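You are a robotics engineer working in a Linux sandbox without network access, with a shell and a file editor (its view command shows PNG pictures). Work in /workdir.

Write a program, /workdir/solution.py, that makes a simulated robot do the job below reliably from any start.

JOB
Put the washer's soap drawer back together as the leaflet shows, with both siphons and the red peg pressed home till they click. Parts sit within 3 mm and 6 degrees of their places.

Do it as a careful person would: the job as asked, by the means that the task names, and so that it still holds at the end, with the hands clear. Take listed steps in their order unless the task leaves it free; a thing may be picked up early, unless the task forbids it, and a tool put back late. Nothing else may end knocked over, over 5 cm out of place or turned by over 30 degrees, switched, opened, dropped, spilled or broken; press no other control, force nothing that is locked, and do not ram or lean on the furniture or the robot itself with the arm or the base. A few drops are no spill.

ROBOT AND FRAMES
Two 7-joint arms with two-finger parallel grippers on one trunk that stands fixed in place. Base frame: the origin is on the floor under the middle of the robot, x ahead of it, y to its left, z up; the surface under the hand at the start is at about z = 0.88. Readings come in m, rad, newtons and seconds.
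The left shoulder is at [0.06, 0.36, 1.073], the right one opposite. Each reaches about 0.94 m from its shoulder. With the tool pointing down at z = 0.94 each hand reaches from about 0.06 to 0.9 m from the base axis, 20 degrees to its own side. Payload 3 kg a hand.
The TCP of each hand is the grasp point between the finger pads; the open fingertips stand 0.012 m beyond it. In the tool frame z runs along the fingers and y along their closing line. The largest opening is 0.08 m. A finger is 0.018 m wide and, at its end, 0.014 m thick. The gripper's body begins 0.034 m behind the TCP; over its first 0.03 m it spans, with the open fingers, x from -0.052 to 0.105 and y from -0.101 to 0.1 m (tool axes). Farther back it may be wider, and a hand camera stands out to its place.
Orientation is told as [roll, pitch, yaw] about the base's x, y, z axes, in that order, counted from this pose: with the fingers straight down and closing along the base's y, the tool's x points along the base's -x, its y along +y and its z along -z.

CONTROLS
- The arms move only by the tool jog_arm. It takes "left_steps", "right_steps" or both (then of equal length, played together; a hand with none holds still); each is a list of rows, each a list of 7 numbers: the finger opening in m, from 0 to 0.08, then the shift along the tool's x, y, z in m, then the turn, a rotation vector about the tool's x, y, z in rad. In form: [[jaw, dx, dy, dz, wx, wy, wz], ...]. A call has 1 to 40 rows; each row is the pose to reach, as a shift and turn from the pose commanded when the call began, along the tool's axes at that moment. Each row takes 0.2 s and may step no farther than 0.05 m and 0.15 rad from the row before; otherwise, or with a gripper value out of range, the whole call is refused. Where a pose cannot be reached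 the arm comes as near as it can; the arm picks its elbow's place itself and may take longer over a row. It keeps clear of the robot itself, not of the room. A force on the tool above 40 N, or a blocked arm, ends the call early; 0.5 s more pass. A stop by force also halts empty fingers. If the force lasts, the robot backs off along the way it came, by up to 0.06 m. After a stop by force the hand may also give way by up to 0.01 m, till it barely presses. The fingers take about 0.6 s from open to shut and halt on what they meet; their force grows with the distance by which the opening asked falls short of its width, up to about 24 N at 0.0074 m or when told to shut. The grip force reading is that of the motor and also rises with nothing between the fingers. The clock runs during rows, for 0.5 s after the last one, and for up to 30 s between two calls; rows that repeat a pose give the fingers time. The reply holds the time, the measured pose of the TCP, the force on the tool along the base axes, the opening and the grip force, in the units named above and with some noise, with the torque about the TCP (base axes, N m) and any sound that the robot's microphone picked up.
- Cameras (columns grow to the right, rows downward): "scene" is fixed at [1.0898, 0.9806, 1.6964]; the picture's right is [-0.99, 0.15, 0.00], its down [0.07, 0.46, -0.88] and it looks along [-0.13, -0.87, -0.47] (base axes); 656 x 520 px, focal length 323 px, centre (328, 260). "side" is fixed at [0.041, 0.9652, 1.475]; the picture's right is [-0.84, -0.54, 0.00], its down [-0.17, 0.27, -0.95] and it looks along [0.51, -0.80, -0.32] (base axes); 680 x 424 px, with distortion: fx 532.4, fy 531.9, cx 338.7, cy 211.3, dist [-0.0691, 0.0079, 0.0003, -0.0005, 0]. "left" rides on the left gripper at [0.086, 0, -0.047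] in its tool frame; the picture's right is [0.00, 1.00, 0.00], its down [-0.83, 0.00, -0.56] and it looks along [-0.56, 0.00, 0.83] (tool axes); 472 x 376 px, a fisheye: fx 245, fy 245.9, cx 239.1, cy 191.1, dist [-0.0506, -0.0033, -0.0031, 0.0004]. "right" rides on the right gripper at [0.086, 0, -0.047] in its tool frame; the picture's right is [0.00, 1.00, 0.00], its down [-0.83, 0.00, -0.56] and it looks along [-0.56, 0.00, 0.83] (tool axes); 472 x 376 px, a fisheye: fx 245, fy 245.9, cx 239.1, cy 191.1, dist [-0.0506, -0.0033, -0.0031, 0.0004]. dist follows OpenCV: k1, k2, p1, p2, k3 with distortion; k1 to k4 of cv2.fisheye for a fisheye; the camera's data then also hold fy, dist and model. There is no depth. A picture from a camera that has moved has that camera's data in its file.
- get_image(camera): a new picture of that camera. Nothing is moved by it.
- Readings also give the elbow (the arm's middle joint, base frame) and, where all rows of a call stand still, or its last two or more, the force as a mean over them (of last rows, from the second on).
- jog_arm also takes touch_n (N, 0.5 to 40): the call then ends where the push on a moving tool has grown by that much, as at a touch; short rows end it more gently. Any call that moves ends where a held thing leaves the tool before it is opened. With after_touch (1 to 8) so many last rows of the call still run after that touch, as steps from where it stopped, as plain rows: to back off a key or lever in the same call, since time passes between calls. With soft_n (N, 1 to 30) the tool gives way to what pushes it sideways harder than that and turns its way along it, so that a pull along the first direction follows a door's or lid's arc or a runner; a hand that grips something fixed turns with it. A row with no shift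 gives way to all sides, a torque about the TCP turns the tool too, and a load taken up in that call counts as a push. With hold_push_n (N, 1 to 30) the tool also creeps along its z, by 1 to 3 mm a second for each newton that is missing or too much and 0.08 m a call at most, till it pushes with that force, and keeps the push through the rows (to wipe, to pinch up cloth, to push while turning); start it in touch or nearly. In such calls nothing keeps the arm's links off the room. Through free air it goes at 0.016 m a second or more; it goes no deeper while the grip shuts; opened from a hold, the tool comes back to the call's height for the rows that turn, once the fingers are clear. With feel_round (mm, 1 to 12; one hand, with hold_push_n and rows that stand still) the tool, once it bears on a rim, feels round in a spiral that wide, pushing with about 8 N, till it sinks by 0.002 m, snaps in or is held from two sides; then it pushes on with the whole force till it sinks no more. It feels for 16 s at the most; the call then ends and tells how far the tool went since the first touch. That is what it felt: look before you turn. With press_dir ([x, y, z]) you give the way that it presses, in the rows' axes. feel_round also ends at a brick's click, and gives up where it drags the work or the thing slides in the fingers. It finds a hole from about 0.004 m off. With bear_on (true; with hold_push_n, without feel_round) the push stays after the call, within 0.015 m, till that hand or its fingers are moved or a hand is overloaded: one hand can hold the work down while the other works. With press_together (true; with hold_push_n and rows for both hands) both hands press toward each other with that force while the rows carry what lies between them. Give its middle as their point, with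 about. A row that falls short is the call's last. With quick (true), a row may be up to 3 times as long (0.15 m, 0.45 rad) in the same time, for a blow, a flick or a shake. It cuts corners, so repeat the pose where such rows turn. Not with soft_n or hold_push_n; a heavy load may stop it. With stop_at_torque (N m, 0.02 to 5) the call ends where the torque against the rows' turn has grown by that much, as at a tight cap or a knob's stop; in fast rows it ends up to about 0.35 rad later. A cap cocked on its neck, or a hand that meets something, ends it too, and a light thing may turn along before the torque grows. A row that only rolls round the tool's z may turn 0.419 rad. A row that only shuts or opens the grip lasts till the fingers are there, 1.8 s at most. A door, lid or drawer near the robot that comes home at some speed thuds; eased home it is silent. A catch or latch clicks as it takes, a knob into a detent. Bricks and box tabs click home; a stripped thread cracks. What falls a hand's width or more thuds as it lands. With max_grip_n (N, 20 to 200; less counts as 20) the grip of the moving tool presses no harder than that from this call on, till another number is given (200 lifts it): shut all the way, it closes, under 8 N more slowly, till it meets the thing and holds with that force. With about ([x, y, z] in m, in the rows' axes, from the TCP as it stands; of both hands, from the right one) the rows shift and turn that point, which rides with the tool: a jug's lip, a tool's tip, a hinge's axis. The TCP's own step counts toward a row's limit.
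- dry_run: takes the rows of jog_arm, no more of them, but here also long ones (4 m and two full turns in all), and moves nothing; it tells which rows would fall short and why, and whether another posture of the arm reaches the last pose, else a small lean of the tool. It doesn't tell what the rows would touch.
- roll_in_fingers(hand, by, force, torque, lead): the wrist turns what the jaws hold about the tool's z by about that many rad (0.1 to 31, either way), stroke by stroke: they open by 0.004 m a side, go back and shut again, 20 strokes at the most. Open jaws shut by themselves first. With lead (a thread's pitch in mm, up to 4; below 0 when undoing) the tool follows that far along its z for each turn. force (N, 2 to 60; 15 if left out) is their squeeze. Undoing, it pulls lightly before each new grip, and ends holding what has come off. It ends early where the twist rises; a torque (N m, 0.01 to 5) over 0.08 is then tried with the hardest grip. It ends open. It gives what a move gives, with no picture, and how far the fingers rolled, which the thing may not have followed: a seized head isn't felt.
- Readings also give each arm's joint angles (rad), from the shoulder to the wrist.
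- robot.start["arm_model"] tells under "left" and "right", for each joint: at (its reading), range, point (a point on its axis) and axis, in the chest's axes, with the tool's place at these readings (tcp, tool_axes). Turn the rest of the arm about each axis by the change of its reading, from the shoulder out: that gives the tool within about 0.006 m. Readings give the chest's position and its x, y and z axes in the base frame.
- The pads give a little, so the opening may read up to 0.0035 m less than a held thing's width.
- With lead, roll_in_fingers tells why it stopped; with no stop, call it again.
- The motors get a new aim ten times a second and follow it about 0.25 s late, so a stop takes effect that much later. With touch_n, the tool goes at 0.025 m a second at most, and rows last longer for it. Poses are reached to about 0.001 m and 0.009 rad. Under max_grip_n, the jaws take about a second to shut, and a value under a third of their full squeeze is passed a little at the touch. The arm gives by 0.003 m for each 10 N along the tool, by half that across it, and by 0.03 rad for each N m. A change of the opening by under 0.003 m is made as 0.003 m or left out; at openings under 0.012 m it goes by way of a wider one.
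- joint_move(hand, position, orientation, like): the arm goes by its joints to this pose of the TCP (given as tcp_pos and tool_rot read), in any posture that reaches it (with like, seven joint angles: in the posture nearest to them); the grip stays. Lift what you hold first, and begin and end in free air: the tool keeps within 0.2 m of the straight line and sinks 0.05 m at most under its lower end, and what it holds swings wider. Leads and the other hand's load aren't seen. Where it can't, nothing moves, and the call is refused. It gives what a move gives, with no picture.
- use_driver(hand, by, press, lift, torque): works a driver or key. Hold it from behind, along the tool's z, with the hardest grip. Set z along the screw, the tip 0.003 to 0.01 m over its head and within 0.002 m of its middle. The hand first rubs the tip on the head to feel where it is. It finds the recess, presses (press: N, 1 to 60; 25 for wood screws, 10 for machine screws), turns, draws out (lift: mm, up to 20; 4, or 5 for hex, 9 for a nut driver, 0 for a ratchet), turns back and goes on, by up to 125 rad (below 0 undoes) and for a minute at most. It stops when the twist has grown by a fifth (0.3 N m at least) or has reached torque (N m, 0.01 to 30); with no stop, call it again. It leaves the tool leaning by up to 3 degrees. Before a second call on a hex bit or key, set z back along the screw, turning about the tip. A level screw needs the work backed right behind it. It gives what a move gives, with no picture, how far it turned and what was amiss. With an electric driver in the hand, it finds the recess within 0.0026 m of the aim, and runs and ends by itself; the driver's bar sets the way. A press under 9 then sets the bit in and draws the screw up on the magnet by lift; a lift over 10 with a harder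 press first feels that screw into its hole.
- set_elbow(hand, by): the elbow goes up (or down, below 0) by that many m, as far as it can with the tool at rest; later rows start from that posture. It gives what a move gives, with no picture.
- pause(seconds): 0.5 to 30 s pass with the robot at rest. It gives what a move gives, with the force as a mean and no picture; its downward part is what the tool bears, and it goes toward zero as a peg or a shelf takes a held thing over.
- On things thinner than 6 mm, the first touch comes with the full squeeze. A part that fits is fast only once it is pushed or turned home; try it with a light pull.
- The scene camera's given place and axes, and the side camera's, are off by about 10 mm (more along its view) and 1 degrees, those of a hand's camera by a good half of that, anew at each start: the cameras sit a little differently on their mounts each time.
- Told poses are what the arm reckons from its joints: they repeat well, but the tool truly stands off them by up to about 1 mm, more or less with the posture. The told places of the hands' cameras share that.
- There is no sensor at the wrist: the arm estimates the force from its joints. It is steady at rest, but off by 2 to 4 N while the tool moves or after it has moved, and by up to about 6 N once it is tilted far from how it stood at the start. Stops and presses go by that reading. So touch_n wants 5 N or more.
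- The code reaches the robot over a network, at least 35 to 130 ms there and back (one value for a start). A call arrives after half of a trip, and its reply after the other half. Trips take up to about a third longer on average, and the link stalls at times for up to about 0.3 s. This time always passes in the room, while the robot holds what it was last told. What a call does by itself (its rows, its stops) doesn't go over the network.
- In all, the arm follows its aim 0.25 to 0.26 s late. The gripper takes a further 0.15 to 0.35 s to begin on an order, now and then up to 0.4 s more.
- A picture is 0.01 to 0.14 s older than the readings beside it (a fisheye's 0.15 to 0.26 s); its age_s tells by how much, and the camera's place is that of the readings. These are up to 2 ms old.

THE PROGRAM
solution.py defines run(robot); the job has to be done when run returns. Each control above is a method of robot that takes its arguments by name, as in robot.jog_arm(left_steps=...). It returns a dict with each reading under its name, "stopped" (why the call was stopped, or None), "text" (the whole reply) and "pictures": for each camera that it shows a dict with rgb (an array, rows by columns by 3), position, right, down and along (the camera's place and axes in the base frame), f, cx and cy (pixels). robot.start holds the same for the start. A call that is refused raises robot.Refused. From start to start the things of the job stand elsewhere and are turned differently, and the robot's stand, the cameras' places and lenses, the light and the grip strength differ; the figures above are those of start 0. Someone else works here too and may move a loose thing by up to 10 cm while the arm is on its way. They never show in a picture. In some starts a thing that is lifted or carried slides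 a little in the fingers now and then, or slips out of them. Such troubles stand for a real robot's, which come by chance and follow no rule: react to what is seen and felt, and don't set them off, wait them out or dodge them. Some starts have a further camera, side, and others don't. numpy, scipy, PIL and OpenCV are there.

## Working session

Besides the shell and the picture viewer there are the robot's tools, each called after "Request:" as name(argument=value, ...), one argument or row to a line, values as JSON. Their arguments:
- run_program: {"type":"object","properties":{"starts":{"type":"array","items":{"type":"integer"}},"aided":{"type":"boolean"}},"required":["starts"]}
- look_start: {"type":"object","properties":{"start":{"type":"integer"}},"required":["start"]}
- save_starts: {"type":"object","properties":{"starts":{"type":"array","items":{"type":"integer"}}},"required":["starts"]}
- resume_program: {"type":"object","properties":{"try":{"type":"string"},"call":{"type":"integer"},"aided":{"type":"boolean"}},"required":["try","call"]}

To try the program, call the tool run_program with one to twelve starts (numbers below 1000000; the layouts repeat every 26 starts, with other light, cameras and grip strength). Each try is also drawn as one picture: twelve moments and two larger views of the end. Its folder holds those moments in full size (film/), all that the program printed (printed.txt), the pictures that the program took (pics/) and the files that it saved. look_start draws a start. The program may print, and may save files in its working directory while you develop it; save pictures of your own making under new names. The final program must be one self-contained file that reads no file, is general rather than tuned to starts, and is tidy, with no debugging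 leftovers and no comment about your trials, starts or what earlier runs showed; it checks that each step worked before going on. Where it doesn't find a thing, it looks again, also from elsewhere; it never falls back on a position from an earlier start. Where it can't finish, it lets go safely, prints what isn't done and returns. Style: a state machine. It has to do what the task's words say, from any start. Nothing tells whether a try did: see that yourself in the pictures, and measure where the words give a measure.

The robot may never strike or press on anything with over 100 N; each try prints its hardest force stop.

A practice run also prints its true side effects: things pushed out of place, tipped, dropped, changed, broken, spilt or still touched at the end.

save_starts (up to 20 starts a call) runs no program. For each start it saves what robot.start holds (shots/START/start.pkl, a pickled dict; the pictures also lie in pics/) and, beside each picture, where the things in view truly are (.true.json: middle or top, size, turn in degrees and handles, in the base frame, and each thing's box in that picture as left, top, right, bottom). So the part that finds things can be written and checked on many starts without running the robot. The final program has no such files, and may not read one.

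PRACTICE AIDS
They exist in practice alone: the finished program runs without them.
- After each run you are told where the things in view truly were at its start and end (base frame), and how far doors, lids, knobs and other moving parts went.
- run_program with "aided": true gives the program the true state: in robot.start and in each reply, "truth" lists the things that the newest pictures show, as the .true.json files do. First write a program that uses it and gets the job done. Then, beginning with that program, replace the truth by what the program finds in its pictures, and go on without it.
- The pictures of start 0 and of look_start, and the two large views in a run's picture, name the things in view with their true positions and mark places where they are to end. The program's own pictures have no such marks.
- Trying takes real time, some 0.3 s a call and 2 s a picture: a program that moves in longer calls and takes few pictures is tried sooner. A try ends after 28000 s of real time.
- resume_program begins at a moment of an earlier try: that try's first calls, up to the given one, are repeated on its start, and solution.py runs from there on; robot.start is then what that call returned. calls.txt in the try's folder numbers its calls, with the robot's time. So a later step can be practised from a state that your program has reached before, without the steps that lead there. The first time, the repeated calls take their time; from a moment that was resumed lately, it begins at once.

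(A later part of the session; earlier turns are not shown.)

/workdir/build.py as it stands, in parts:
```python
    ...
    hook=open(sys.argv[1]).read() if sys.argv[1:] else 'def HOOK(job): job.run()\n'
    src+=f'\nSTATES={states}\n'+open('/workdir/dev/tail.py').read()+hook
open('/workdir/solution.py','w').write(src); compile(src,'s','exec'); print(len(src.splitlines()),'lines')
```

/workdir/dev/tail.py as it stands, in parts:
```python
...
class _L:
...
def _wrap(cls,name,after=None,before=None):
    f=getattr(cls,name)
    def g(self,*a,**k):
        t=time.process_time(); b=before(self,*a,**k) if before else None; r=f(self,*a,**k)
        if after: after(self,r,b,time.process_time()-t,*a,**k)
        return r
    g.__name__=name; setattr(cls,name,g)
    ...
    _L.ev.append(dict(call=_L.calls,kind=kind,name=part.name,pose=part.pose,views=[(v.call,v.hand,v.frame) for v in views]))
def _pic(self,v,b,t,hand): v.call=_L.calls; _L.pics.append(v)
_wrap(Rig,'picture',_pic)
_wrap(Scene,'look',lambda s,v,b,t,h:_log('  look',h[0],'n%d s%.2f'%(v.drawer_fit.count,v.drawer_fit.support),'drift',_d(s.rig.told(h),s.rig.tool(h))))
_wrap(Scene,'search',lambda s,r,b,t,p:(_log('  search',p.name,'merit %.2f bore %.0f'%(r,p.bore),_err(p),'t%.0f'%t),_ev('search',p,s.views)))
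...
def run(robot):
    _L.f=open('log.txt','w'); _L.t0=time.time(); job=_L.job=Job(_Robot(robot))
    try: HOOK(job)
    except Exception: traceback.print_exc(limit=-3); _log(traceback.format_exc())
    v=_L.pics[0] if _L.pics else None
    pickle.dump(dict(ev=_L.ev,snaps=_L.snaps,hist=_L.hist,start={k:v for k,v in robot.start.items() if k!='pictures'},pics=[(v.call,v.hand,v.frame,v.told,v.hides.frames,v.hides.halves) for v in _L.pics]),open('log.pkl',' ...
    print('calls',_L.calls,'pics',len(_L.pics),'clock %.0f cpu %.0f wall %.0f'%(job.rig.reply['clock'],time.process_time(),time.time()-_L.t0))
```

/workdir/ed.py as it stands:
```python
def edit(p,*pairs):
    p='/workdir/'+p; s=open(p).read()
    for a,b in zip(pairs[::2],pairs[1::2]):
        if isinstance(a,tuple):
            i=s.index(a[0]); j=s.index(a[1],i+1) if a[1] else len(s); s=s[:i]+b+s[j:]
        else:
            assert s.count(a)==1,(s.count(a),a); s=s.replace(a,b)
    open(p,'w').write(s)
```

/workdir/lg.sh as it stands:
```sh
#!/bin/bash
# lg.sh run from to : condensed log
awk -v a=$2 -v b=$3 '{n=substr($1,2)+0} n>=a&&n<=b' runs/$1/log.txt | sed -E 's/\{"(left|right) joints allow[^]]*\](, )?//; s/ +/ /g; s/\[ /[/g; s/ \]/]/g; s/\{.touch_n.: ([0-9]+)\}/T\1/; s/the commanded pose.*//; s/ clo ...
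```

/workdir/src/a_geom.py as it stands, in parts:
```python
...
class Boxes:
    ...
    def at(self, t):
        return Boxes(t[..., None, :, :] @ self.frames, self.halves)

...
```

Request:
run_program(
  starts=[0,5,22,19,25,10],
  aided=true,
)

```text
start 0: the program did not end by itself; ended at 1352 s after 796 calls; force stops 0; side effects: dd lid is still touched; picture: runs/012_start0/film.png
truly, at the start (base frame, m): divider middle [0.605, 0.26, 0.919], turned -90.0 degrees; divider middle [0.605, 0.2, 0.919], turned -90.0 degrees; liquid gate middle [0.685, 0.26, 0.919], turned -90.0 degrees; fluff sieve middle [0.685, 0.2, 0.919], turned -90.0 degrees; softener cover middle [0.765, -0.105, 0.902], turned -90.0 degrees; measuring beaker middle [0.731, -0.186, 0.916], turned -109.0 degrees; drawer front middle [0.735, -0.253, 0.921], turned -90.0 degrees; softener siphon middle [0.763, -0.013, 0.898], turned -47.0 degrees; bleach siphon middle [0.646, 0.229, 0.898], turned 25.0 degrees; release peg middle [0.77, 0.09, 0.906], turned -90.0 degrees; crank washer crank middle [0.6, -0.36, 1.099], turned to -0.0 degrees (shut 0.0, open 360.0); wringer top roller middle [0.68, 0.52, 1.079], turned to -0.0 degrees (shut 0.0, open 360.0); wringer crank middle [0.695, 0.52, 1.025], turned to 0.0 degrees (shut 0.0, open 360.0); dispenser body middle [0.655, 0.008, 0.912], turned -90.0 degrees; drawer board middle [0.68, 0.0, 0.891], turned -90.0 degrees; crank washer middle [0.6, -0.572, 1.0], turned 90.0 degrees
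truly, at the end (base frame, m): divider middle [0.687, -0.039, 0.923], turned -90.0 degrees; divider middle [0.626, 0.0, 0.923], turned -91.0 degrees; liquid gate middle [0.687, 0.02, 0.923], turned -90.0 degrees; fluff sieve middle [0.687, 0.081, 0.923], turned -90.0 degrees; softener cover middle [0.623, 0.077, 0.99], turned -90.0 degrees; measuring beaker middle [0.686, -0.077, 0.922], turned -107.0 degrees; drawer front middle [0.735, -0.253, 0.921], turned -90.0 degrees; softener siphon middle [0.625, 0.075, 0.913], turned 165.0 degrees; bleach siphon middle [0.625, -0.06, 0.913], turned -115.0 degrees; release peg middle [0.77, 0.09, 0.906], turned -90.0 degrees; dispenser body middle [0.656, 0.008, 0.912], turned -90.0 degrees; drawer board middle [0.68, 0.0, 0.891], turned -90.0 degrees; drawer leaflet middle [0.938, -0.021, 1.023], turned -93.0 degrees; wringer top roller middle [0.68, 0.52, 1.079], turned to -0.0 degrees (shut 0.0, open 360.0); wringer crank middle [0.695, 0.52, 1.025], turned to 0.0 degrees (shut 0.0, open 360.0); island cupboard drawer middle [0.812, 0.32, 0.737], slid to 0.0 (shut 0.0, open 0.42)
truly, parts that move: crank washer crank turns from 0 (shut) to 360 (open) degrees: -0 at the start, -0 to -0 on the way, -0 at the end; wringer top roller turns from 0 (shut) to 360 (open) degrees: -0 at the start, -0 to -0 on the way, -0 at the end; wringer crank turns from 0 (shut) to 360 (open) degrees: 0 at the start, 0 to 0 on the way, 0 at the end; island cupboard drawer slides from 0 (shut) to 420 (open) mm: 0 at the start, 0 to 0 on the way, 0 at the end
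first divider: it does not sit in its place
second divider: it does not sit in its place

start 5: the program ran to its end; ended at 1950 s after 1072 calls; force stops 0; side effects: none; picture: runs/012_start5/film.png
truly, at the start (base frame, m): divider middle [0.655, 0.16, 0.919], turned -90.0 degrees; divider middle [0.655, 0.1, 0.919], turned -90.0 degrees; liquid gate middle [0.735, 0.16, 0.919], turned -90.0 degrees; fluff sieve middle [0.735, 0.1, 0.919], turned -90.0 degrees; softener cover middle [0.822, -0.281, 0.902], turned 104.0 degrees; measuring beaker middle [0.812, -0.148, 0.916], turned -133.0 degrees; drawer front middle [0.706, -0.374, 0.921], turned -31.0 degrees; softener siphon middle [0.777, 0.197, 0.898], turned -79.0 degrees; bleach siphon middle [0.82, 0.1, 0.908], turned -90.0 degrees; release peg middle [0.82, -0.01, 0.906], turned -90.0 degrees; crank washer crank middle [0.65, -0.46, 1.099], turned to -0.0 degrees (shut 0.0, open 360.0); dispenser body middle [0.705, -0.092, 0.912], turned -90.0 degrees; wringer top roller middle [0.73, 0.42, 1.079], turned to -0.0 degrees (shut 0.0, open 360.0); drawer board middle [0.73, -0.1, 0.891], turned -90.0 degrees; wringer crank middle [0.746, 0.42, 1.025], turned to 0.0 degrees (shut 0.0, open 360.0); drawer leaflet middle [0.97, -0.122, 1.023], turned -90.0 degrees
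truly, at the end (base frame, m): divider middle [0.734, -0.139, 0.923], turned 90.0 degrees; divider middle [0.673, -0.099, 0.923], turned -90.0 degrees; liquid gate middle [0.735, -0.08, 0.923], turned -90.0 degrees; fluff sieve middle [0.734, -0.02, 0.923], turned 90.0 degrees; softener cover middle [0.673, -0.021, 0.94], turned -90.0 degrees; measuring beaker middle [0.735, -0.177, 0.92], turned -78.0 degrees; drawer front middle [0.704, -0.227, 0.921], turned -90.0 degrees; bleach siphon middle [0.673, -0.159, 0.913], turned -111.0 degrees; release peg middle [0.704, 0.026, 0.925], turned 49.0 degrees; crank washer crank middle [0.65, -0.46, 1.099], turned to -0.0 degrees (shut 0.0, open 360.0); wringer top roller middle [0.73, 0.42, 1.079], turned to -0.0 degrees (shut 0.0, open 360.0); wringer crank middle [0.746, 0.42, 1.025], turned to 0.0 degrees (shut 0.0, open 360.0)
truly, parts that move: crank washer crank turns from 0 (shut) to 360 (open) degrees: -0 at the start, -0 to -0 on the way, -0 at the end; wringer top roller turns from 0 (shut) to 360 (open) degrees: -0 at the start, -0 to -0 on the way, -0 at the end; wringer crank turns from 0 (shut) to 360 (open) degrees: 0 at the start, 0 to 0 on the way, 0 at the end
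first divider: it does not sit in its place
first divider: the fingers shut to 0.0 mm instead of 57.0 mm
first divider: the fingers shut to 0.0 mm instead of 57.0 mm
second divider: the right hand did not get through: out of reach
Not done: first divider
calls 1072 pics 204 clock 1950 cpu 411 wall 3729

start 22: the program did not end by itself; ended at 1000 s after 498 calls; force stops 0; side effects: dd wall0 is still touched; picture: runs/012_start22/film.png
truly, at the start (base frame, m): divider middle [0.605, 0.26, 0.919], turned -90.0 degrees; divider middle [0.605, 0.2, 0.919], turned -90.0 degrees; liquid gate middle [0.685, 0.26, 0.919], turned -90.0 degrees; fluff sieve middle [0.685, 0.2, 0.919], turned -90.0 degrees; softener cover middle [0.682, -0.185, 0.902], turned 78.0 degrees; measuring beaker middle [0.743, -0.296, 0.916], turned 119.0 degrees; drawer front middle [0.67, -0.313, 0.92], turned 0.0 degrees; softener siphon middle [0.613, 0.287, 0.898], turned -93.0 degrees; bleach siphon middle [0.557, -0.025, 0.898], turned -36.0 degrees; release peg middle [0.77, 0.09, 0.906], turned -90.0 degrees; crank washer crank middle [0.6, -0.36, 1.099], turned to -0.0 degrees (shut 0.0, open 360.0); wringer top roller middle [0.68, 0.52, 1.079], turned to -0.0 degrees (shut 0.0, open 360.0); dispenser body middle [0.655, 0.008, 0.912], turned -90.0 degrees; wringer crank middle [0.696, 0.52, 1.025], turned to 0.0 degrees (shut 0.0, open 360.0); drawer board middle [0.68, 0.0, 0.891], turned -90.0 degrees
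truly, at the end (base frame, m): divider middle [0.624, 0.0, 1.006], turned -90.0 degrees; divider middle [0.605, 0.2, 0.919], turned -90.0 degrees; liquid gate middle [0.685, 0.26, 0.919], turned -90.0 degrees; fluff sieve middle [0.685, 0.2, 0.919], turned -90.0 degrees; softener cover middle [0.682, -0.185, 0.902], turned 78.0 degrees; measuring beaker middle [0.743, -0.296, 0.916], turned 119.0 degrees; drawer front middle [0.671, -0.313, 0.92], turned 0.0 degrees; softener siphon middle [0.616, 0.176, 0.898], turned -95.0 degrees; bleach siphon middle [0.625, -0.061, 0.913], turned 150.0 degrees; release peg middle [0.77, 0.09, 0.906], turned -90.0 degrees; dispenser body middle [0.656, 0.007, 0.912], turned -90.0 degrees; drawer board middle [0.68, 0.0, 0.891], turned -90.0 degrees; crank washer crank middle [0.6, -0.36, 1.099], turned to -0.0 degrees (shut 0.0, open 360.0); drawer leaflet middle [0.942, -0.015, 1.023], turned -94.0 degrees; scrubbing brush middle [0.9, -0.3, 0.9], turned -165.0 degrees; crank washer middle [0.6, -0.573, 1.0], turned 90.0 degrees
truly, parts that move: crank washer crank turns from 0 (shut) to 360 (open) degrees: -0 at the start, -0 to -0 on the way, -0 at the end; wringer top roller turns from 0 (shut) to 360 (open) degrees: -0 at the start, -0 to -0 on the way, -0 at the end; wringer crank turns from 0 (shut) to 360 (open) degrees: 0 at the start, 0 to 0 on the way, 0 at the end; island cupboard drawer slides from 0 (shut) to 420 (open) mm: 0 at the start, 0 to 0 on the way, 0 at the end
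softener siphon: the right arm did not get through: stopped (right hand): the held thing left the tool; the commanded pose is now the measured one
softener siphon: it does not sit in its place

start 19: the program ran to its end; ended at 1928 s after 1138 calls; force stops 1, the hardest at 48 N; side effects: dd peg on the floor; picture: runs/012_start19/film.png
truly, at the start (base frame, m): divider middle [0.605, 0.11, 0.919], turned -90.0 degrees; divider middle [0.605, 0.05, 0.919], turned -90.0 degrees; liquid gate middle [0.685, 0.11, 0.919], turned -90.0 degrees; fluff sieve middle [0.685, 0.05, 0.919], turned -90.0 degrees; softener cover middle [0.69, -0.339, 0.902], turned -15.0 degrees; measuring beaker middle [0.773, -0.17, 0.916], turned -148.0 degrees; drawer front middle [0.735, -0.403, 0.921], turned -90.0 degrees; softener siphon middle [0.69, 0.147, 0.898], turned -79.0 degrees; bleach siphon middle [0.641, 0.155, 0.897], turned 124.0 degrees; release peg middle [0.77, -0.06, 0.906], turned -90.0 degrees; crank washer crank middle [0.6, -0.51, 1.099], turned to -0.0 degrees (shut 0.0, open 360.0); wringer top roller middle [0.68, 0.37, 1.079], turned to -0.0 degrees (shut 0.0, open 360.0); dispenser body middle [0.655, -0.142, 0.912], turned -90.0 degrees; drawer board middle [0.68, -0.15, 0.891], turned -90.0 degrees; wringer crank middle [0.695, 0.37, 1.025], turned to 0.0 degrees (shut 0.0, open 360.0)
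truly, at the end (base frame, m): divider middle [0.688, -0.189, 0.923], turned -90.0 degrees; divider middle [0.625, -0.149, 0.923], turned -89.0 degrees; liquid gate middle [0.687, -0.129, 0.923], turned -89.0 degrees; fluff sieve middle [0.687, -0.069, 0.923], turned -90.0 degrees; softener cover middle [0.625, -0.071, 0.94], turned 90.0 degrees; measuring beaker middle [0.687, -0.227, 0.92], turned -96.0 degrees; drawer front middle [0.657, -0.276, 0.921], turned -90.0 degrees; softener siphon middle [0.625, -0.074, 0.913], turned 15.0 degrees; bleach siphon middle [0.625, -0.209, 0.913], turned -149.0 degrees; crank washer crank middle [0.6, -0.51, 1.099], turned to -0.0 degrees (shut 0.0, open 360.0); wringer top roller middle [0.68, 0.37, 1.079], turned to -0.0 degrees (shut 0.0, open 360.0); wringer crank middle [0.695, 0.37, 1.025], turned to 0.0 degrees (shut 0.0, open 360.0)
truly, parts that move: crank washer crank turns from 0 (shut) to 360 (open) degrees: -0 at the start, -0 to -0 on the way, -0 at the end; wringer top roller turns from 0 (shut) to 360 (open) degrees: -0 at the start, -0 to -0 on the way, -0 at the end; wringer crank turns from 0 (shut) to 360 (open) degrees: 0 at the start, 0 to 0 on the way, 0 at the end; island cupboard drawer slides from 0 (shut) to 420 (open) mm: 0 at the start, 0 to 0 on the way, 0 at the end; crank washer paddle turns from 0 (shut) to 360 (open) degrees: -0 at the start, -0 to -0 on the way, -0 at the end
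first divider: it does not sit in its place
second divider: it does not sit in its place
fluff sieve: it does not go into its place
fluff sieve: it does not go into its place
fluff sieve: it does not go into its place
release peg: the right hand did not get through: stopped in row 10 (left hand): the force on the tool passed its limit at 48 N (the readings are from after the stop) (hand on the other arm); the commanded pose is now the measured one
release peg: it is not in the fingers as it should be
release peg: it is not in the fingers as it should be
release peg: it is not in the fingers as it should be
drawer front: it does not go into its place
Not done: release peg
calls 1138 pics 202 clock 1928 cpu 388 wall 4131

start 25: the program ran to its end; ended at 1776 s after 996 calls; force stops 6, the hardest at 70 N; side effects: none; picture: runs/012_start25/film.png
truly, at the start (base frame, m): divider middle [0.655, 0.26, 0.919], turned -90.0 degrees; divider middle [0.655, 0.2, 0.919], turned -90.0 degrees; liquid gate middle [0.735, 0.26, 0.919], turned -90.0 degrees; fluff sieve middle [0.735, 0.2, 0.919], turned -90.0 degrees; softener cover middle [0.831, -0.18, 0.902], turned 147.0 degrees; measuring beaker middle [0.824, -0.098, 0.916], turned -18.0 degrees; drawer front middle [0.785, -0.253, 0.921], turned -90.0 degrees; softener siphon middle [0.703, 0.167, 0.898], turned -58.0 degrees; bleach siphon middle [0.712, 0.305, 0.896], turned 124.0 degrees; release peg middle [0.82, 0.09, 0.906], turned -90.0 degrees; crank washer crank middle [0.65, -0.36, 1.099], turned to -0.0 degrees (shut 0.0, open 360.0); dispenser body middle [0.705, 0.008, 0.912], turned -90.0 degrees; wringer top roller middle [0.73, 0.52, 1.079], turned to -0.0 degrees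 (shut 0.0, open 360.0); drawer board middle [0.73, 0.0, 0.891], turned -90.0 degrees; wringer crank middle [0.746, 0.52, 1.025], turned to 0.0 degrees (shut 0.0, open 360.0); drawer leaflet middle [0.988, -0.026, 1.023], turned -86.0 degrees
truly, at the end (base frame, m): divider middle [0.735, -0.04, 0.923], turned 90.0 degrees; divider middle [0.675, 0.0, 0.923], turned -91.0 degrees; liquid gate middle [0.736, 0.02, 0.923], turned -89.0 degrees; fluff sieve middle [0.735, 0.081, 0.923], turned -89.0 degrees; softener cover middle [0.674, 0.078, 0.94], turned -91.0 degrees; measuring beaker middle [0.736, -0.079, 0.922], turned -104.0 degrees; drawer front middle [0.705, -0.127, 0.921], turned -90.0 degrees; softener siphon middle [0.674, 0.075, 0.913], turned 29.0 degrees; bleach siphon middle [0.674, -0.06, 0.913], turned 42.0 degrees; release peg middle [0.459, 0.038, 0.898], turned -109.0 degrees; crank washer crank middle [0.65, -0.36, 1.099], turned to -0.0 degrees (shut 0.0, open 360.0); wringer top roller middle [0.73, 0.52, 1.079], turned to -0.0 degrees (shut 0.0, open 360.0); wringer crank middle [0.746, 0.52, 1.025], turned to 0.0 degrees (shut 0.0, open 360.0)
truly, parts that move: crank washer crank turns from 0 (shut) to 360 (open) degrees: -0 at the start, -0 to -0 on the way, -0 at the end; wringer top roller turns from 0 (shut) to 360 (open) degrees: -0 at the start, -0 to -0 on the way, -0 at the end; wringer crank turns from 0 (shut) to 360 (open) degrees: 0 at the start, 0 to 0 on the way, 0 at the end; island cupboard drawer slides from 0 (shut) to 420 (open) mm: 0 at the start, 0 to 0 on the way, 0 at the end; drawer unit top drawer slides from 0 (shut) to 420 (open) mm: 0 at the start, 0 to 0 on the way, 0 at the end
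ped in row 4 (right hand): the held thing left the tool; the commanded pose is now the measured one
softener cover: the right hand did not get through: stopped in row 5 (right hand): the held thing left the tool; the commanded pose is now the measured one
release peg: the left hand did not get through: stopped in row 9 (left hand): the force on the tool passed its limit at 46 N (the readings are from after the stop) (hand on the other arm); the commanded pose is now the measured one
release peg: the left arm did not get through: stopped (left hand): the force on the tool passed its limit at 50 N (the readings are from after the stop) (hand on the other arm); the commanded pose is now the measured one
release peg: there is no free way to park the left arm
release peg: there is no free way to park the left arm
release peg: there is no free way to park the left arm
release peg: the left arm did not get through: stopped (left hand): the force on the tool passed its limit at 49 N (the readings are from after the stop) (hand on the other arm); the commanded pose is now the measured one
release peg: there is no free way to park the left arm
release peg: there is no free way to park the left arm
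release peg: there is no free way to park the left arm
release peg: there is no free way to park the left arm
release peg: there is no free way to park the left arm
release peg: the left arm did not get through: stopped (left hand): the force on the tool passed its limit at 70 N (the readings are from after the stop) (hand on the other arm); the commanded pose is now the measured one
release peg: there is no free way to park the left arm
release peg: there is no free way to park the left arm
release peg: there is no free way to park the left arm
release peg: the left arm did not get through: stopped (left hand): the force on the tool passed its limit at 60 N (the readings are from after the stop) (hand on the other arm); the commanded pose is now the measured one
release peg: there is no free way to park the left arm
release peg: the left arm did not get through: stopped (right hand): the force on the tool passed its limit at 50 N (the readings are from after the stop) (hand on the other arm); the commanded pose is now the measured one
drawer front: the left hand did not get through: stopped in row 2 (left hand): the arm was blocked (hand on something outside); the commanded pose is now the measured one
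Not done: release peg
calls 996 pics 173 clock 1776 cpu 436 wall 3576

start 10: the program ran to its end; ended at 2061 s after 1245 calls; force stops 0; side effects: none; picture: runs/012_start10/film.png
truly, at the start (base frame, m): divider middle [0.655, 0.21, 0.919], turned -90.0 degrees; divider middle [0.655, 0.15, 0.919], turned -90.0 degrees; liquid gate middle [0.735, 0.21, 0.919], turned -90.0 degrees; fluff sieve middle [0.735, 0.15, 0.919], turned -90.0 degrees; softener cover middle [0.734, -0.244, 0.902], turned 171.0 degrees; measuring beaker middle [0.541, -0.055, 0.9], turned 84.0 degrees; drawer front middle [0.719, -0.341, 0.921], turned -87.0 degrees; softener siphon middle [0.676, 0.237, 0.898], turned 162.0 degrees; bleach siphon middle [0.863, -0.053, 0.898], turned 37.0 degrees; release peg middle [0.82, 0.04, 0.906], turned -90.0 degrees; crank washer crank middle [0.65, -0.41, 1.099], turned to -0.0 degrees (shut 0.0, open 360.0); wringer top roller middle [0.73, 0.47, 1.079], turned to -0.0 degrees (shut 0.0, open 360.0); wringer crank middle [0.746, 0.47, 1.025], turned to 0.0 degrees (shut 0.0, open 360.0); dispenser body middle [0.705, -0.042, 0.912], turned -90.0 degrees; drawer board middle [0.73, -0.05, 0.891], turned -90.0 degrees; crank washer middle [0.65, -0.623, 1.0], turned 90.0 degrees
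truly, at the end (base frame, m): divider middle [0.734, -0.089, 0.923], turned 91.0 degrees; divider middle [0.672, -0.049, 0.923], turned -89.0 degrees; liquid gate middle [0.734, -0.029, 0.923], turned -89.0 degrees; fluff sieve middle [0.733, 0.031, 0.923], turned 90.0 degrees; softener cover middle [0.672, 0.029, 0.94], turned -89.0 degrees; measuring beaker middle [0.733, -0.128, 0.922], turned 53.0 degrees; drawer front middle [0.719, -0.341, 0.921], turned -86.0 degrees; softener siphon middle [0.404, 0.018, 0.889], turned 22.0 degrees; bleach siphon middle [0.896, -0.083, 0.889], turned 152.0 degrees; release peg middle [0.46, 0.13, 0.898], turned 152.0 degrees; crank washer crank middle [0.65, -0.41, 1.099], turned to -0.0 degrees (shut 0.0, open 360.0); wringer top roller middle [0.73, 0.47, 1.079], turned to -0.0 degrees (shut 0.0, open 360.0); wringer crank middle [0.746, 0.47, 1.025], turned to 0.0 degrees (shut 0.0, open 360.0)
truly, parts that move: crank washer crank turns from 0 (shut) to 360 (open) degrees: -0 at the start, -0 to -0 on the way, -0 at the end; wringer top roller turns from 0 (shut) to 360 (open) degrees: -0 at the start, -0 to -0 on the way, -0 at the end; wringer crank turns from 0 (shut) to 360 (open) degrees: 0 at the start, 0 to 0 on the way, 0 at the end
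softener siphon: it does not lie as it seemed to
softener siphon: the left hand did not get through: stopped in row 11 (left hand): the force on the tool changed by as much as was asked; the commanded pose now lies on the row's line, as far along as the tool got
softener siphon: it does not lie as it seemed to
bleach siphon: there is no room for a hand to take it
second divider: it does not sit in its place
fluff sieve: it does not go into its place
fluff sieve: it does not go into its place
fluff sieve: it does not go into its place
liquid gate: it does not go into its place
release peg: the fingers shut to 21.5 mm instead of 18.0 mm
release peg: the fingers shut to 21.5 mm instead of 18.0 mm
release peg: the fingers shut to 22.3 mm instead of 18.0 mm
release peg: the fingers shut to 22.0 mm instead of 18.0 mm
drawer front: there is no room for a hand to take it
Not done: softener siphon, bleach siphon, release peg, drawer front
calls 1245 pics 243 clock 2061 cpu 403 wall 4613
```

```bash
cd /workdir; free -g | head -2; cat /sys/fs/cgroup/memory.max /sys/fs/cgroup/memory.events 2>/dev/null; dmesg 2>/dev/null | grep -i -E "kill|oom" | tail -3; for n in 0 22; do ls runs/012_start$n; tail -2 runs/012_start$n/printed.txt; tail -3 runs/012_start$n/log.txt | cut -c1-150; grep STATE runs/012_start$n/log.txt | tail -1; done; grep STATE runs/012_start5/log.txt | awk 'NR%12==0' | cut -c1-90
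```

```text
               total        used        free      shared  buff/cache   available
Mem:               3           0           3           0           0           3
calls.txt
film
film.png
log.txt
pics
printed.txt
solution.py
first divider: it does not sit in its place
second divider: it does not sit in its place
[790]   watch_plans 71 l c2.5 lean46 t1
[794]   look r n195 s0.54 drift [ 1.9  0.7 -2.5] [-0.   0.1  0.1]
[796]   look l n503 s0.70 drift [ 0.1 -1.3 -0.3] [-0.2  0.1  0.1]
[790] STATE insert softener cover clock 1345 cpu 245 wall 2213
calls.txt
film
film.png
log.txt
pics
printed.txt
solution.py
softener siphon: the right arm did not get through: stopped (right hand): the held thing left the tool; the commanded pose is now the measured one
softener siphon: it does not sit in its place
[496]   look l n370 s0.76 drift [ 0.7  0.1 -0.5] [-0.1  0.2  0.2]
[496]   hold merit 1.44 s0.63 1 shift [0.6 0.4 0. ] [0.  0.2 0.4] bore 0 err [0.1 1.1 1.4] tilt 2/0
[496]   place_plans 2 l c0.0 lean1 w4 at[ 0.4  0.7 39.1] t0
[494] STATE hold first divider clock 987 cpu 225 wall 1577
[119] STATE pick softener siphon clock 276 cpu 88 wall 457
[262] STATE press bleach siphon clock 496 cpu 124 wall 796
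[458] STATE choose first divider clock 857 cpu 208 wall 1326
[544] STATE insert second divider clock 1026 cpu 231 wall 1534
[670] STATE inspect liquid gate clock 1226 cpu 254 wall 2030
[781] STATE inspect softener cover clock 1403 cpu 337 wall 2888
[919] STATE hold release peg clock 1658 cpu 374 wall 3261
[1070] STATE choose drawer front clock 1945 cpu 411 wall 3725
```

```bash
cd /workdir && python - <<'E'
from ed import edit
edit('dev/tail.py',"v.call=_L.calls; _L.pics.append(v)","v.call=_L.calls; _L.pics.append([v.call,v.hand,v.frame,v.told,v.hides.frames.astype(np.float32),v.hides.halves.astype(np.float32)]); v.rec=_L.pics[-1]",
"pics=[(v.call,v.hand,v.frame,v.told,v.hides.frames,v.hides.halves) for v in _L.pics]","pics=_L.pics",
"_wrap(Rig,'picture',_pic)","_wrap(Rig,'picture',_pic)\n_wrap(Scene,'register',lambda s,r,b,t,v,d:v.rec.__setitem__(2,v.frame))")
E
for n in 19 25; do c=$(grep "STATE hand_over release" runs/012_start$n/log.txt | head -1 | sed -E 's/^\[([0-9]+)\].*/\1/'); ./lg.sh 012_start$n $((c-14)) $((c+24)) "look"; done
```

```text
[902] confirm True [0.9 0.6 0.2] [-0.4 0.4 -0.1] bore 0 err [0.5 -0.8 0.4] tilt 177/180
[903] jog r 8 [34 -1.5 0.2 37.7] T8 F [-0.5 0.4 0.6] w34.5 g0 z35.7 
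[905] confirm True [0.1 0.1 -0.3] [0.2 -0.6 -0.3] bore 0 err [0.4 -0.8 0.7] tilt 178/180
[906] jog r 2 [34 0.3 0 2.5] T8 F [-1.2 0.8 1.1] w34.5 g0 z33.0 
[907] jog r 8 [34 -0.9 0.1 15.6] T8 F [0.1 1.3 -0.2] w34.5 g0 z17.2 
[908] jog r 1 [0 0 0 0] F [-1.2 1.3 0.1] w17.3 g23 z17.6 
[910] jog r 6 [0 -0.6 0 -16] T20 F [-0.3 0.9 -0.2] w17.3 g23 z33.5 
[911] jog r 6 [0 -1.5 0.1 -44] F [-0.7 1.7 -0.2] w17.3 g23 z77.3 
[911] STATE hold release peg
[913] hold merit 1.66 s0.57 1 shift [-0.6 0.2 -0.4] [0 -0.3 -0] bore 0 err [0.5 -0.9 0.8] tilt 177/180
[913] place_plans 0 t0
[913] go 0 None t0
[913] STATE hand_over release peg
[914] jog l 1 [30 0 0 0] F [0 0 0.4] w29.5 g0 z411.0 
[918] go 1 r c1.0 lean91 t4
[923] hold merit 1.68 s0.62 1 shift [-0.8 0.1 -0.5] [-0.1 0.1 -0] bore 0 err [-1.5 -0.8 1.3] tilt 89/90
[925] confirm True [-0.9 -1.8 -0.9] [0.8 0.3 0] bore 0 err [-2.8 -1.6 -0.9] tilt 89/90
[926] jog l 8 [30 0.2 2 37.7] T8 F [2.5 1.2 -0.3] w29.5 g0 z163.8 
[928] confirm True [-0.2 -0.4 0.3] [-0.4 0.4 -0] bore 0 err [-2.8 -1.3 -1.1] tilt 89/90
[929] jog l 1 [30 0.7 -0.3 1.3] T8 F [1.2 1.2 -1.3] w29.5 g0 z163.0 
[930] jog l 9 [30 -0.3 -0.6 16] T8 F [1.8 3 -0.7] w29.5 g0 z163.7 
[931] jog l 1 [0 0 0 0] F [0.3 3.1 -0.2] w18.7 g23 z163.7 
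[933] jog r 1 [26 0 0 0] F [3.3 -3.4 3] w25.0 g0 z165.6 
[935] jog r 11 [26 0 0 -55] F [-0.9 -4.3 0.3] w26.0 g0 z165.9 stopped in row 10 (left hand): the force on the tool passed its limit at 48 N (the readings are from after t
[935] SETBACK the right hand did not get through: stopped in row 10 (left hand): the force on the tool passed its limit at 48 N (the readings are from after the stop) (ha
[935] STATE recover release peg
[936] jog r 15 [26 0 0 -60] T15 F [-0.7 -2.2 -0.7] w26.0 g0 z164.1 {'stops so far': '1, the hardest at 48 N'}
[936] STATE hold release peg
[937] pause None {'stops so far': '1, the hardest at 48 N'}
[772] confirm True [0.6 -0.1 0] [-0.7 -1.1 1.8] bore 0 err [1.9 -1.9 1.4] tilt 177/180
[773] jog l 8 [34 -0.1 1 37.8] T8 F [-0.9 -0.5 1] w34.2 g0 z36.5 
[775] confirm True [0.4 0.1 -0.1] [0.3 -0.8 -0.4] bore 0 err [2.1 -2 1.5] tilt 178/180
[776] jog l 2 [34 -1 0.1 3.2] T8 F [-0.8 -0.9 0.5] w34.2 g0 z33.0 
[777] jog l 8 [34 0 -0.5 15.8] T8 F [-0.7 -1.3 1.6] w34.2 g0 z17.3 
[778] jog l 1 [0 0 0 0] F [-1 -2.1 1.6] w17.9 g29 z17.1 
[780] jog l 6 [0 -0.5 -0.2 -16] T20 F [-1.4 -2 0] w17.9 g29 z32.7 
[781] jog l 6 [0 -1.4 -0.7 -44] F [-0.9 -1.2 -0.1] w17.9 g29 z76.4 
[782] jog l 1 [0 -1.7 0.2 -0.2] F [-1.1 -0.7 0.6] w17.9 g29 z76.9 
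[782] STATE hold release peg
[784] hold merit 1.73 s0.64 1 shift [0 -0.4 -0.9] [0.3 0.1 -0] bore 0 err [2.8 -1.7 1.2] tilt 178/179
[784] place_plans 0 t0
[784] go 0 None t0
[784] STATE hand_over release peg
[785] jog r 1 [30 0 0 0] F [0.5 -0.5 -0.5] w29.9 g0 z410.5 
[787] REFUSED joint_move it found no way there; nothing moved
[787] go 1 None t2
[788] REFUSED joint_move it found no way there; nothing moved
[788] go 1 None t0
[792] go 1 l c0.6 lean90 t84
[797] hold merit 1.65 s0.60 1 shift [0.5 1 -0.4] [0 1.2 0] bore 0 err [1.5 -1.1 1.3] tilt 91/91
[799] confirm True [-1.8 0.7 -0.1] [-1.7 1.2 -0.1] bore 0 err [-0.2 -0.7 1.8] tilt 89/91
[800] jog r 8 [30 2.3 -2.1 37.4] T8 F [1.4 -0.5 -2] w29.9 g0 z129.5 
[802] confirm True [0.3 -0.6 0] [-0.7 -0.3 -0] bore 0 err [0.1 -0.8 1.5] tilt 88/91
[803] jog r 1 [30 -0.2 -0.2 1.8] T8 F [1.6 -0.7 -2.4] w29.9 g0 z128.7 
[804] jog r 9 [30 0.6 -0.3 16.1] T8 F [0.4 -1.4 -0.6] w29.9 g0 z125.0 
[805] jog r 1 [0 0 0 0] F [2.1 1 0] w17.8 g29 z125.8 
[807] jog l 1 [26 0 0 0] F [1 -3 -8.8] w24.3 g0 z123.0 
```

```bash
cd /workdir && ./lg.sh 012_start25 808 822 look | cut -c1-260;  ./lg.sh 012_start19 937 950 look; python dev/ov.py 012_start19 p923,p925,p928,p938,p940,928 ; cp v/a.png v/b.png; python dev/ov.py 012_start25 p797,p799,p802,802,797; python -c "
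import cv2,numpy as np
a,b=cv2.imread('v/b.png'),cv2.imread('v/a.png'); cv2.imwrite('v/a.png',np.vstack([a[:300],b]))"
```

```text
[809] jog l 11 [26 0 0 -55] F [-0.8 -1.6 -2.1] w25.3 g0 z125.8 stopped in row 9 (left hand): the force on the tool passed its limit at 46 N (the readings are from after t
[809] SETBACK the left hand did not get through: stopped in row 9 (left hand): the force on the tool passed its limit at 46 N (the readings are from after the stop) (hand
[809] STATE recover release peg
[810] jog l 15 [26 0 0 -60] T15 F [-0.4 -0.3 -0.7] w25.8 g1 z125.8 stopped in row 5 (left hand): the force on the tool changed by as much as was asked (hand on the other 
[811] jog r 15 [0 0 0 -60] T15 F [0.5 0.7 -2.5] w17.8 g29 z132.3 stopped in row 4 (right hand): the force on the tool changed by as much as was asked (hand on the other a
[811] STATE hold release peg
[812] pause None {'stops so far': '1, the hardest at 46 N'}
[813] hold merit 1.60 s0.87 1 shift [-2.6 0.3 1.2] [0 28.1 -0] bore 0 err [-1.6 0.6 3.9] tilt 114/91
[814] joint_move stopped (left hand): the force on the tool passed its limit at 50 N (the readings are from after the stop) (hand on the other arm); 
[814] SETBACK the left arm did not get through: stopped (left hand): the force on the tool passed its limit at 50 N (the readings are from after the stop) (hand on the ot
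[814] STATE recover release peg
[815] jog l 15 [26 0 0 -60] T15 F [-0.3 -1.4 -0.7] w26.6 g0 z140.7 stopped in row 5 (left hand): the force on the tool changed by as much as was asked (hand on the other 
[816] jog r 15 [0 0 0 -60] T15 F [1.7 0.1 -3.1] w17.9 g28 z146.3 stopped in row 4 (right hand): the force on the tool changed by as much as was asked (hand on the other a
[816] STATE hold release peg
[817] pause None {'stops so far': '2, the hardest at 50 N'}
[818] hold merit 1.69 s0.86 1 shift [0.3 -0.5 1] [0 0 0.1] bore 0 err [-4.8 0.7 9] tilt 115/96
[818] go 1 None t4
[818] SETBACK there is no free way to park the left arm
[818] STATE recover release peg
[819] jog l 15 [26 0 0 -60] T15 F [-0.1 -1 1.5] w26.9 g1 z142.5 stopped in row 5 (left hand): the force on the tool changed by as much as was asked (hand on the other arm
[820] jog r 15 [0 0 0 -60] T15 F [0.7 -1.2 -2.8] w17.9 g28 z148.9 stopped in row 4 (right hand): the force on the tool changed by as much as was asked (hand on the other 
[820] STATE hold release peg
[821] pause None {'stops so far': '2, the hardest at 50 N'}
[822] hold merit 1.64 s0.80 1 shift [0 0.2 -0.2] [0 -0.1 -0] bore 0 err [-4.4 0.2 8.3] tilt 115/96
[822] go 1 None t4
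[822] SETBACK there is no free way to park the left arm
[822] STATE recover release peg
[937] pause None {'stops so far': '1, the hardest at 48 N'}
[938] hold merit 1.44 s0.55 1 shift [-5.3 0.8 21] [-0.5 -22 -0.1] bore 0 err [1.1 -11.8 4] tilt 105/90
[939] joint_move None {'stops so far': '1, the hardest at 48 N'}
[940] joint_move None {'stops so far': '1, the hardest at 48 N'}
[940] place_plans 18 l c0.2 lean22 w18 at[1.8 -2.7 48] t0
[941] joint_move None {'stops so far': '1, the hardest at 48 N'}
[942] joint_move None {'stops so far': '1, the hardest at 48 N'}
[943] joint_move None {'stops so far': '1, the hardest at 48 N'}
[944] joint_move None {'stops so far': '1, the hardest at 48 N'}
[944] STATE insert release peg
[944] watch_plans 12 r c1.9 lean52 t1
[945] joint_move None {'heard': 'thud, thud', 'stops so far': '1, the hardest at 48 N'}
[946] joint_move None {'stops so far': '1, the hardest at 48 N'}
[947] pause None {'stops so far': '1, the hardest at 48 N'}
[949] pause None {'stops so far': '1, the hardest at 48 N'}
[950] hold merit 0.25 s0.27 2 shift [0 0 0] [0 0 -0] bore 0 err [855.4 312.8 985.2] tilt 0/90
[950] SETBACK it is not in the fingers as it should be
[950] STATE recover release peg
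[950] STATE hold release pegTraceback (most recent call last):
  File "/workdir/dev/ov.py", line 25, in <module>
    v=runview(run,L,int(call[1:])); ims.append(cv2.resize(v.rgb[:,48:424],(300,300))); names.append(call); continue
  File "/workdir/dev/ov.py", line 5, in runview
    c,h,frame,told,hf,hh=[p for p in L['pics'] if p[0]==call][0]
                         ~~~~~~~~~~~~~~~~~~~~~~~~~~~~~~~~~~~~^^^
IndexError: list index out of range
Traceback (most recent call last):
  File "<string>", line 3, in <module>
    a,b=cv2.imread('v/b.png'),cv2.imread('v/a.png'); cv2.imwrite('v/a.png',np.vstack([a[:300],b]))
                                                                           ~~~~~~~~~^^^^^^^^^^^^^
ValueError: all the input array dimensions except for the concatenation axis must match exactly, but along dimension 1, the array at index 0 has size 300 and the array at index 1 has size 1500
```

View /workdir/v/a.png

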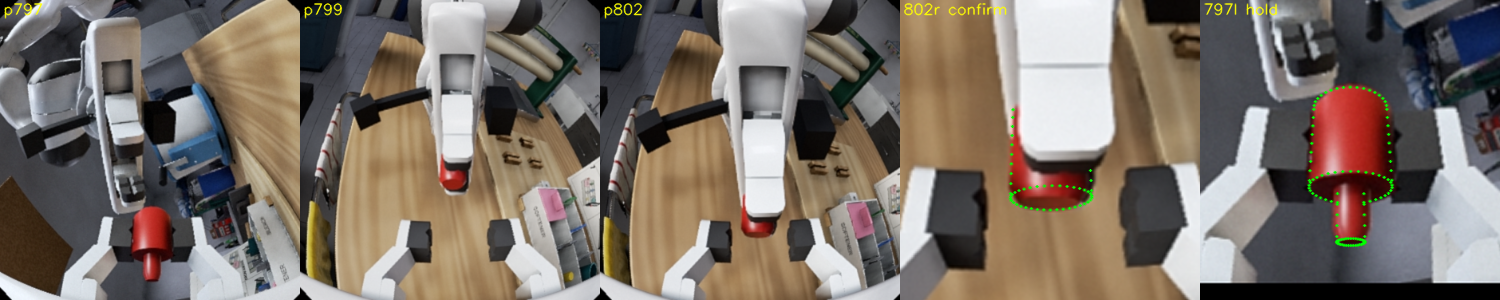

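```bash
cd /workdir && cat > at.sh <<'E'
#!/bin/bash
# at.sh run pattern nth before after [exclude]
c=$(grep -E "$2" runs/$1/log.txt | sed -n ${3}p | sed -E 's/^\[([0-9]+)\].*/\1/'); ./lg.sh $1 $((c-$4)) $((c+$5)) "${6:-look|joint_move None}"
E
chmod +x at.sh; sed -i 's/; s\/ \\}\$\/\/.*| grep/; s\/ \\}$\/\/; s\/stopped in row ([0-9]+) \\((left|right) hand\\): the force on the tool changed by as much as was asked\/TOUCH@\\1\/; s\/\\{.stops so far[^}]*\\}\/\/'"'"' | grep/' lg.sh; cat lg.sh | tail -1 | cut -c200-; ./at.sh 012_start19 "STATE insert fluff" 1 0 48 "joint_move None"; ./at.sh 012_start10 "STATE insert liquid" 1 0 28
```

```text
nded pose.*//; s/ clock.*//; s/-0\. /0 /g; s/\. / /g; s/\.\]/]/g; s/ \}$//; s/stopped in row ([0-9]+) \((left|right) hand\): the force on the tool changed by as much as was asked/TOUCH@\1/; s/\{.stops so far[^}]*\}//' | grep -vE "${4:-^$}" | cut -c1-170
[470] STATE insert fluff sieve
[470] watch_plans 0 t1
[470] go 0 None t0
[472] look r n427 s0.98 drift [-0.1 -0.8 0.3] [0.1 0 0.2]
[472] hold merit 1.99 s0.94 1 shift [0.4 0.1 -0.1] [0 0.2 0.1] bore 0 err [-1.7 -0.3 -0] tilt 0/1
[473] jog r 8 [0 0.2 0.5 35.2] T8 F [0 2.1 -0.4] w4.0 g23 z92.0 
[475] look r n357 s0.93 drift [0.1 -1.1 0.2] [0 0 0.2]
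[475] hold merit 1.93 s0.90 1 shift [0.3 0.1 -0.2] [0 0.5 0.1] bore 0 err [-2.3 -1.4 -0.5] tilt 1/1
[476] jog r 1 [0 -0.6 0.7 -0.2] F [-0.7 2 -0.1] w4.0 g23 z92.7 
[477] jog r 1 [0 -0.1 0.2 0.5] F [-0.3 1.9 -0.3] w4.0 g23 z92.2 
[478] jog r 1 [0 0 0.2 -0] F [0.1 1.9 -0.7] w4.0 g23 z92.0 
[479] jog r 2 [0 0.7 -0.9 3.7] T8 F [-0.3 1.4 0.1] w4.0 g23 z87.9 
[480] jog r 1 [0 -0.7 0.4 -0.3] T8 F [-0.5 2.1 0.2] w4.0 g23 z88.6 
[481] jog r 1 [0 0.2 -0.3 0.4] T8 F [-0.5 1.7 0.6] w4.0 g23 z87.6 
[482] jog r 31 [0 1.1 -0.2 45.3] T8 F [-1.9 1.9 1.7] w4.0 g23 z82.8 TOUCH@8; 
[483] jog r 4 [0 -0.2 0 -9.4] F [-0.5 1.5 0.6] w4.0 g23 z92.0 
[484] jog r 1 [0 -0.8 0.4 -0.2] T8 F [-0.3 1.3 0.2] w4.0 g23 z91.9 
[486] look r n348 s0.96 drift [0.7 -1.1 -0] [0.1 0 0.1]
[486] hold merit 1.89 s0.87 1 shift [0.5 0 -0.4] [0.2 0 -0] bore 0 err [-3.4 -1.2 0] tilt 0/2
[487] jog r 1 [0 -0.8 0.5 0.3] F [-0.2 0.8 0] w4.0 g23 z92.0 
[488] jog r 2 [0 0.2 -0.8 4.4] T8 F [-0.7 1.2 0.3] w4.0 g23 z87.4 
[489] jog r 31 [0 1.1 -0.2 45.8] T8 F [0.1 1.6 -0.5] w4.0 g23 z84.5 TOUCH@8; 
[490] jog r 3 [0 -0.2 0 -7.1] F [0.1 1 -0.6] w4.0 g23 z90.9 
[491] jog r 1 [0 -0.5 -0.3 -0.7] F [-0.3 1.1 -0.1] w4.0 g23 z91.9 
[492] jog r 1 [0 0.7 0.1 0.2] T8 F [-0.7 0.8 -0.2] w4.0 g23 z91.9 
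[494] look r n348 s0.93 drift [0.6 -1.1 -0.2] [0 0.1 0.1]
[494] hold merit 1.94 s0.90 1 shift [0.4 -0.4 -0] [-0.2 -0.2 -0.1] bore 0 err [-3.7 -1.6 0.2] tilt 1/2
[495] jog r 1 [0 -0.1 0 0.5] F [-1.3 0.8 0.5] w4.0 g23 z91.2 
[496] jog r 2 [0 0.1 0.2 3.7] T8 F [-0.5 2 -0.1] w4.0 g23 z87.6 
[497] jog r 1 [0 0.1 0 0.1] T8 F [0 1.3 -0.6] w4.0 g23 z87.8 
[498] jog r 31 [0 0.5 -0.3 46.3] T8 F [-0.6 0.9 1] w4.0 g23 z84.6 TOUCH@6; 
[499] jog r 3 [0 -0.1 0 -6.9] F [0.3 0.9 -1.6] w4.0 g23 z91.1 
[500] jog r 1 [0 -0.1 -0.1 -0.4] T8 F [0.2 1.1 -1.4] w4.0 g23 z92.1 
[502] look r n353 s0.95 drift [0.7 -1.2 0.1] [0 0 0.1]
[502] hold merit 1.93 s0.90 1 shift [0.4 0.2 -0.3] [0.1 0.2 -0.1] bore 0 err [-4.3 -1.6 1.3] tilt 0/1
[503] jog r 1 [0 -0.6 -0.2 0.5] F [-0.1 1 -0.9] w4.0 g23 z92.0 
[504] jog r 2 [0 -0.7 -0.1 4.5] T8 F [-0.7 1.1 -1.3] w4.0 g23 z86.7 
[505] jog r 1 [0 -0.2 0.5 -0.8] T8 F [-0.9 1.3 -1.4] w4.0 g23 z87.7 
[506] jog r 31 [0 1.8 -0.4 46.2] T8 F [-0.5 1.1 0.6] w4.0 g23 z84.7 TOUCH@6; 
[507] jog r 3 [0 -0.2 0 -6.8] F [0.3 1.2 0.2] w4.0 g23 z91.1 
[508] jog r 1 [0 0.9 -0.7 -0.4] T8 F [0.2 1.5 -0.2] w4.0 g23 z91.9 
[510] look r n350 s0.96 drift [0.6 -1.4 0.1] [0 0.1 0.1]
[510] hold merit 1.90 s0.87 1 shift [0.3 0.2 -0.2] [-0.1 0.2 0.1] bore 0 err [-5 -1.3 1.3] tilt 1/1
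[511] jog r 1 [0 -0.3 0.6 0.5] F [-1.3 0.9 -0.9] w4.0 g23 z90.7 
[512] jog r 2 [0 0.2 -0.4 3.4] T8 F [0.6 1.9 0.2] w4.0 g23 z87.7 
[513] jog r 1 [0 -0.3 0.4 0.5] T8 F [-0.4 1.4 0.7] w4.0 g23 z87.4 
[514] jog r 1 [0 -0.2 -0.4 0.1] T8 F [-0.7 0.8 -0.2] w4.0 g23 z87.4 
[515] jog r 31 [0 1.6 0.1 46.1] T8 F [-0.7 1 0.3] w4.0 g23 z84.2 TOUCH@7; 
[516] jog r 3 [0 -0.2 0 -7.1] F [0.4 1.3 -0.7] w4.0 g23 z91.2 
[516] SETBACK it does not go into its place
[516] STATE recover fluff sieve
[517] jog r 15 [0 -1.9 0.3 -60] T15 F [-0.7 1 -0.5] w4.0 g23 z151.6 
[517] STATE hold fluff sieve
[685] STATE insert liquid gate
[685] watch_plans 21 r c3.0 lean63 t1
[692] hold merit 1.73 s0.80 2 shift [-0.3 -0.4 0.1] [-0.2 3.3 0.4] bore 0 err [-1 -0.1 -0.1] tilt 3/3
[693] jog l 7 [0 0.8 -0.1 34.2] T8 F [0 -0.8 -0.6] w4.1 g25 z91.5 
[697] hold merit 1.81 s0.87 2 shift [-0.2 0.4 0.4] [0.2 0 -0.1] bore 0 err [-1.4 -1.1 -0.1] tilt 0/0
[698] jog l 1 [0 0.4 -0.1 -0.9] F [-1.3 -0.4 -1.7] w4.1 g25 z92.7 
[699] jog l 1 [0 0.5 0 0.3] F [-0.1 -0.7 -0.9] w4.1 g25 z92.3 
[700] jog l 2 [0 0.4 0.5 4] T8 F [-1.2 0.2 -0.9] w4.1 g25 z88.6 
[701] jog l 1 [0 -1 -0.4 0.3] T8 F [-1.4 -1 0.2] w4.1 g25 z88.5 
[702] jog l 1 [0 0.6 0 0.1] T8 F [-1.2 0.2 -0.2] w4.1 g25 z87.8 
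[703] jog l 31 [0 3 0.2 45.4] T8 F [-1.1 -0.2 0] w4.1 g25 z85.2 TOUCH@7; 
[704] jog l 3 [0 -0.5 0.1 -7.1] F [0 0.2 -0.1] w4.1 g24 z91.8 
[705] jog l 1 [0 -0.3 0.5 -0.5] T8 F [-0.4 -0.3 0.6] w4.1 g26 z92.4 
[709] hold merit 1.75 s0.82 2 shift [0.3 -0.1 0.2] [0.1 -0.8 -0.1] bore 0 err [-0.8 -0.7 0.2] tilt 1/0
[710] jog l 1 [0 0 -0.4 0.5] F [-0.4 -0.3 -0.1] w4.1 g24 z92.0 
[711] jog l 1 [0 -0.1 -0.1 -0.4] F [-0.5 -0.7 0.2] w4.1 g25 z91.9 
[712] jog l 2 [0 0.1 -0.1 3.5] T8 F [-0.3 -0.4 -0.5] w4.1 g25 z89.1 
[713] jog l 1 [0 0 0.3 0.7] T8 F [-0.9 0.2 -0.7] w4.1 g24 z87.6 
```

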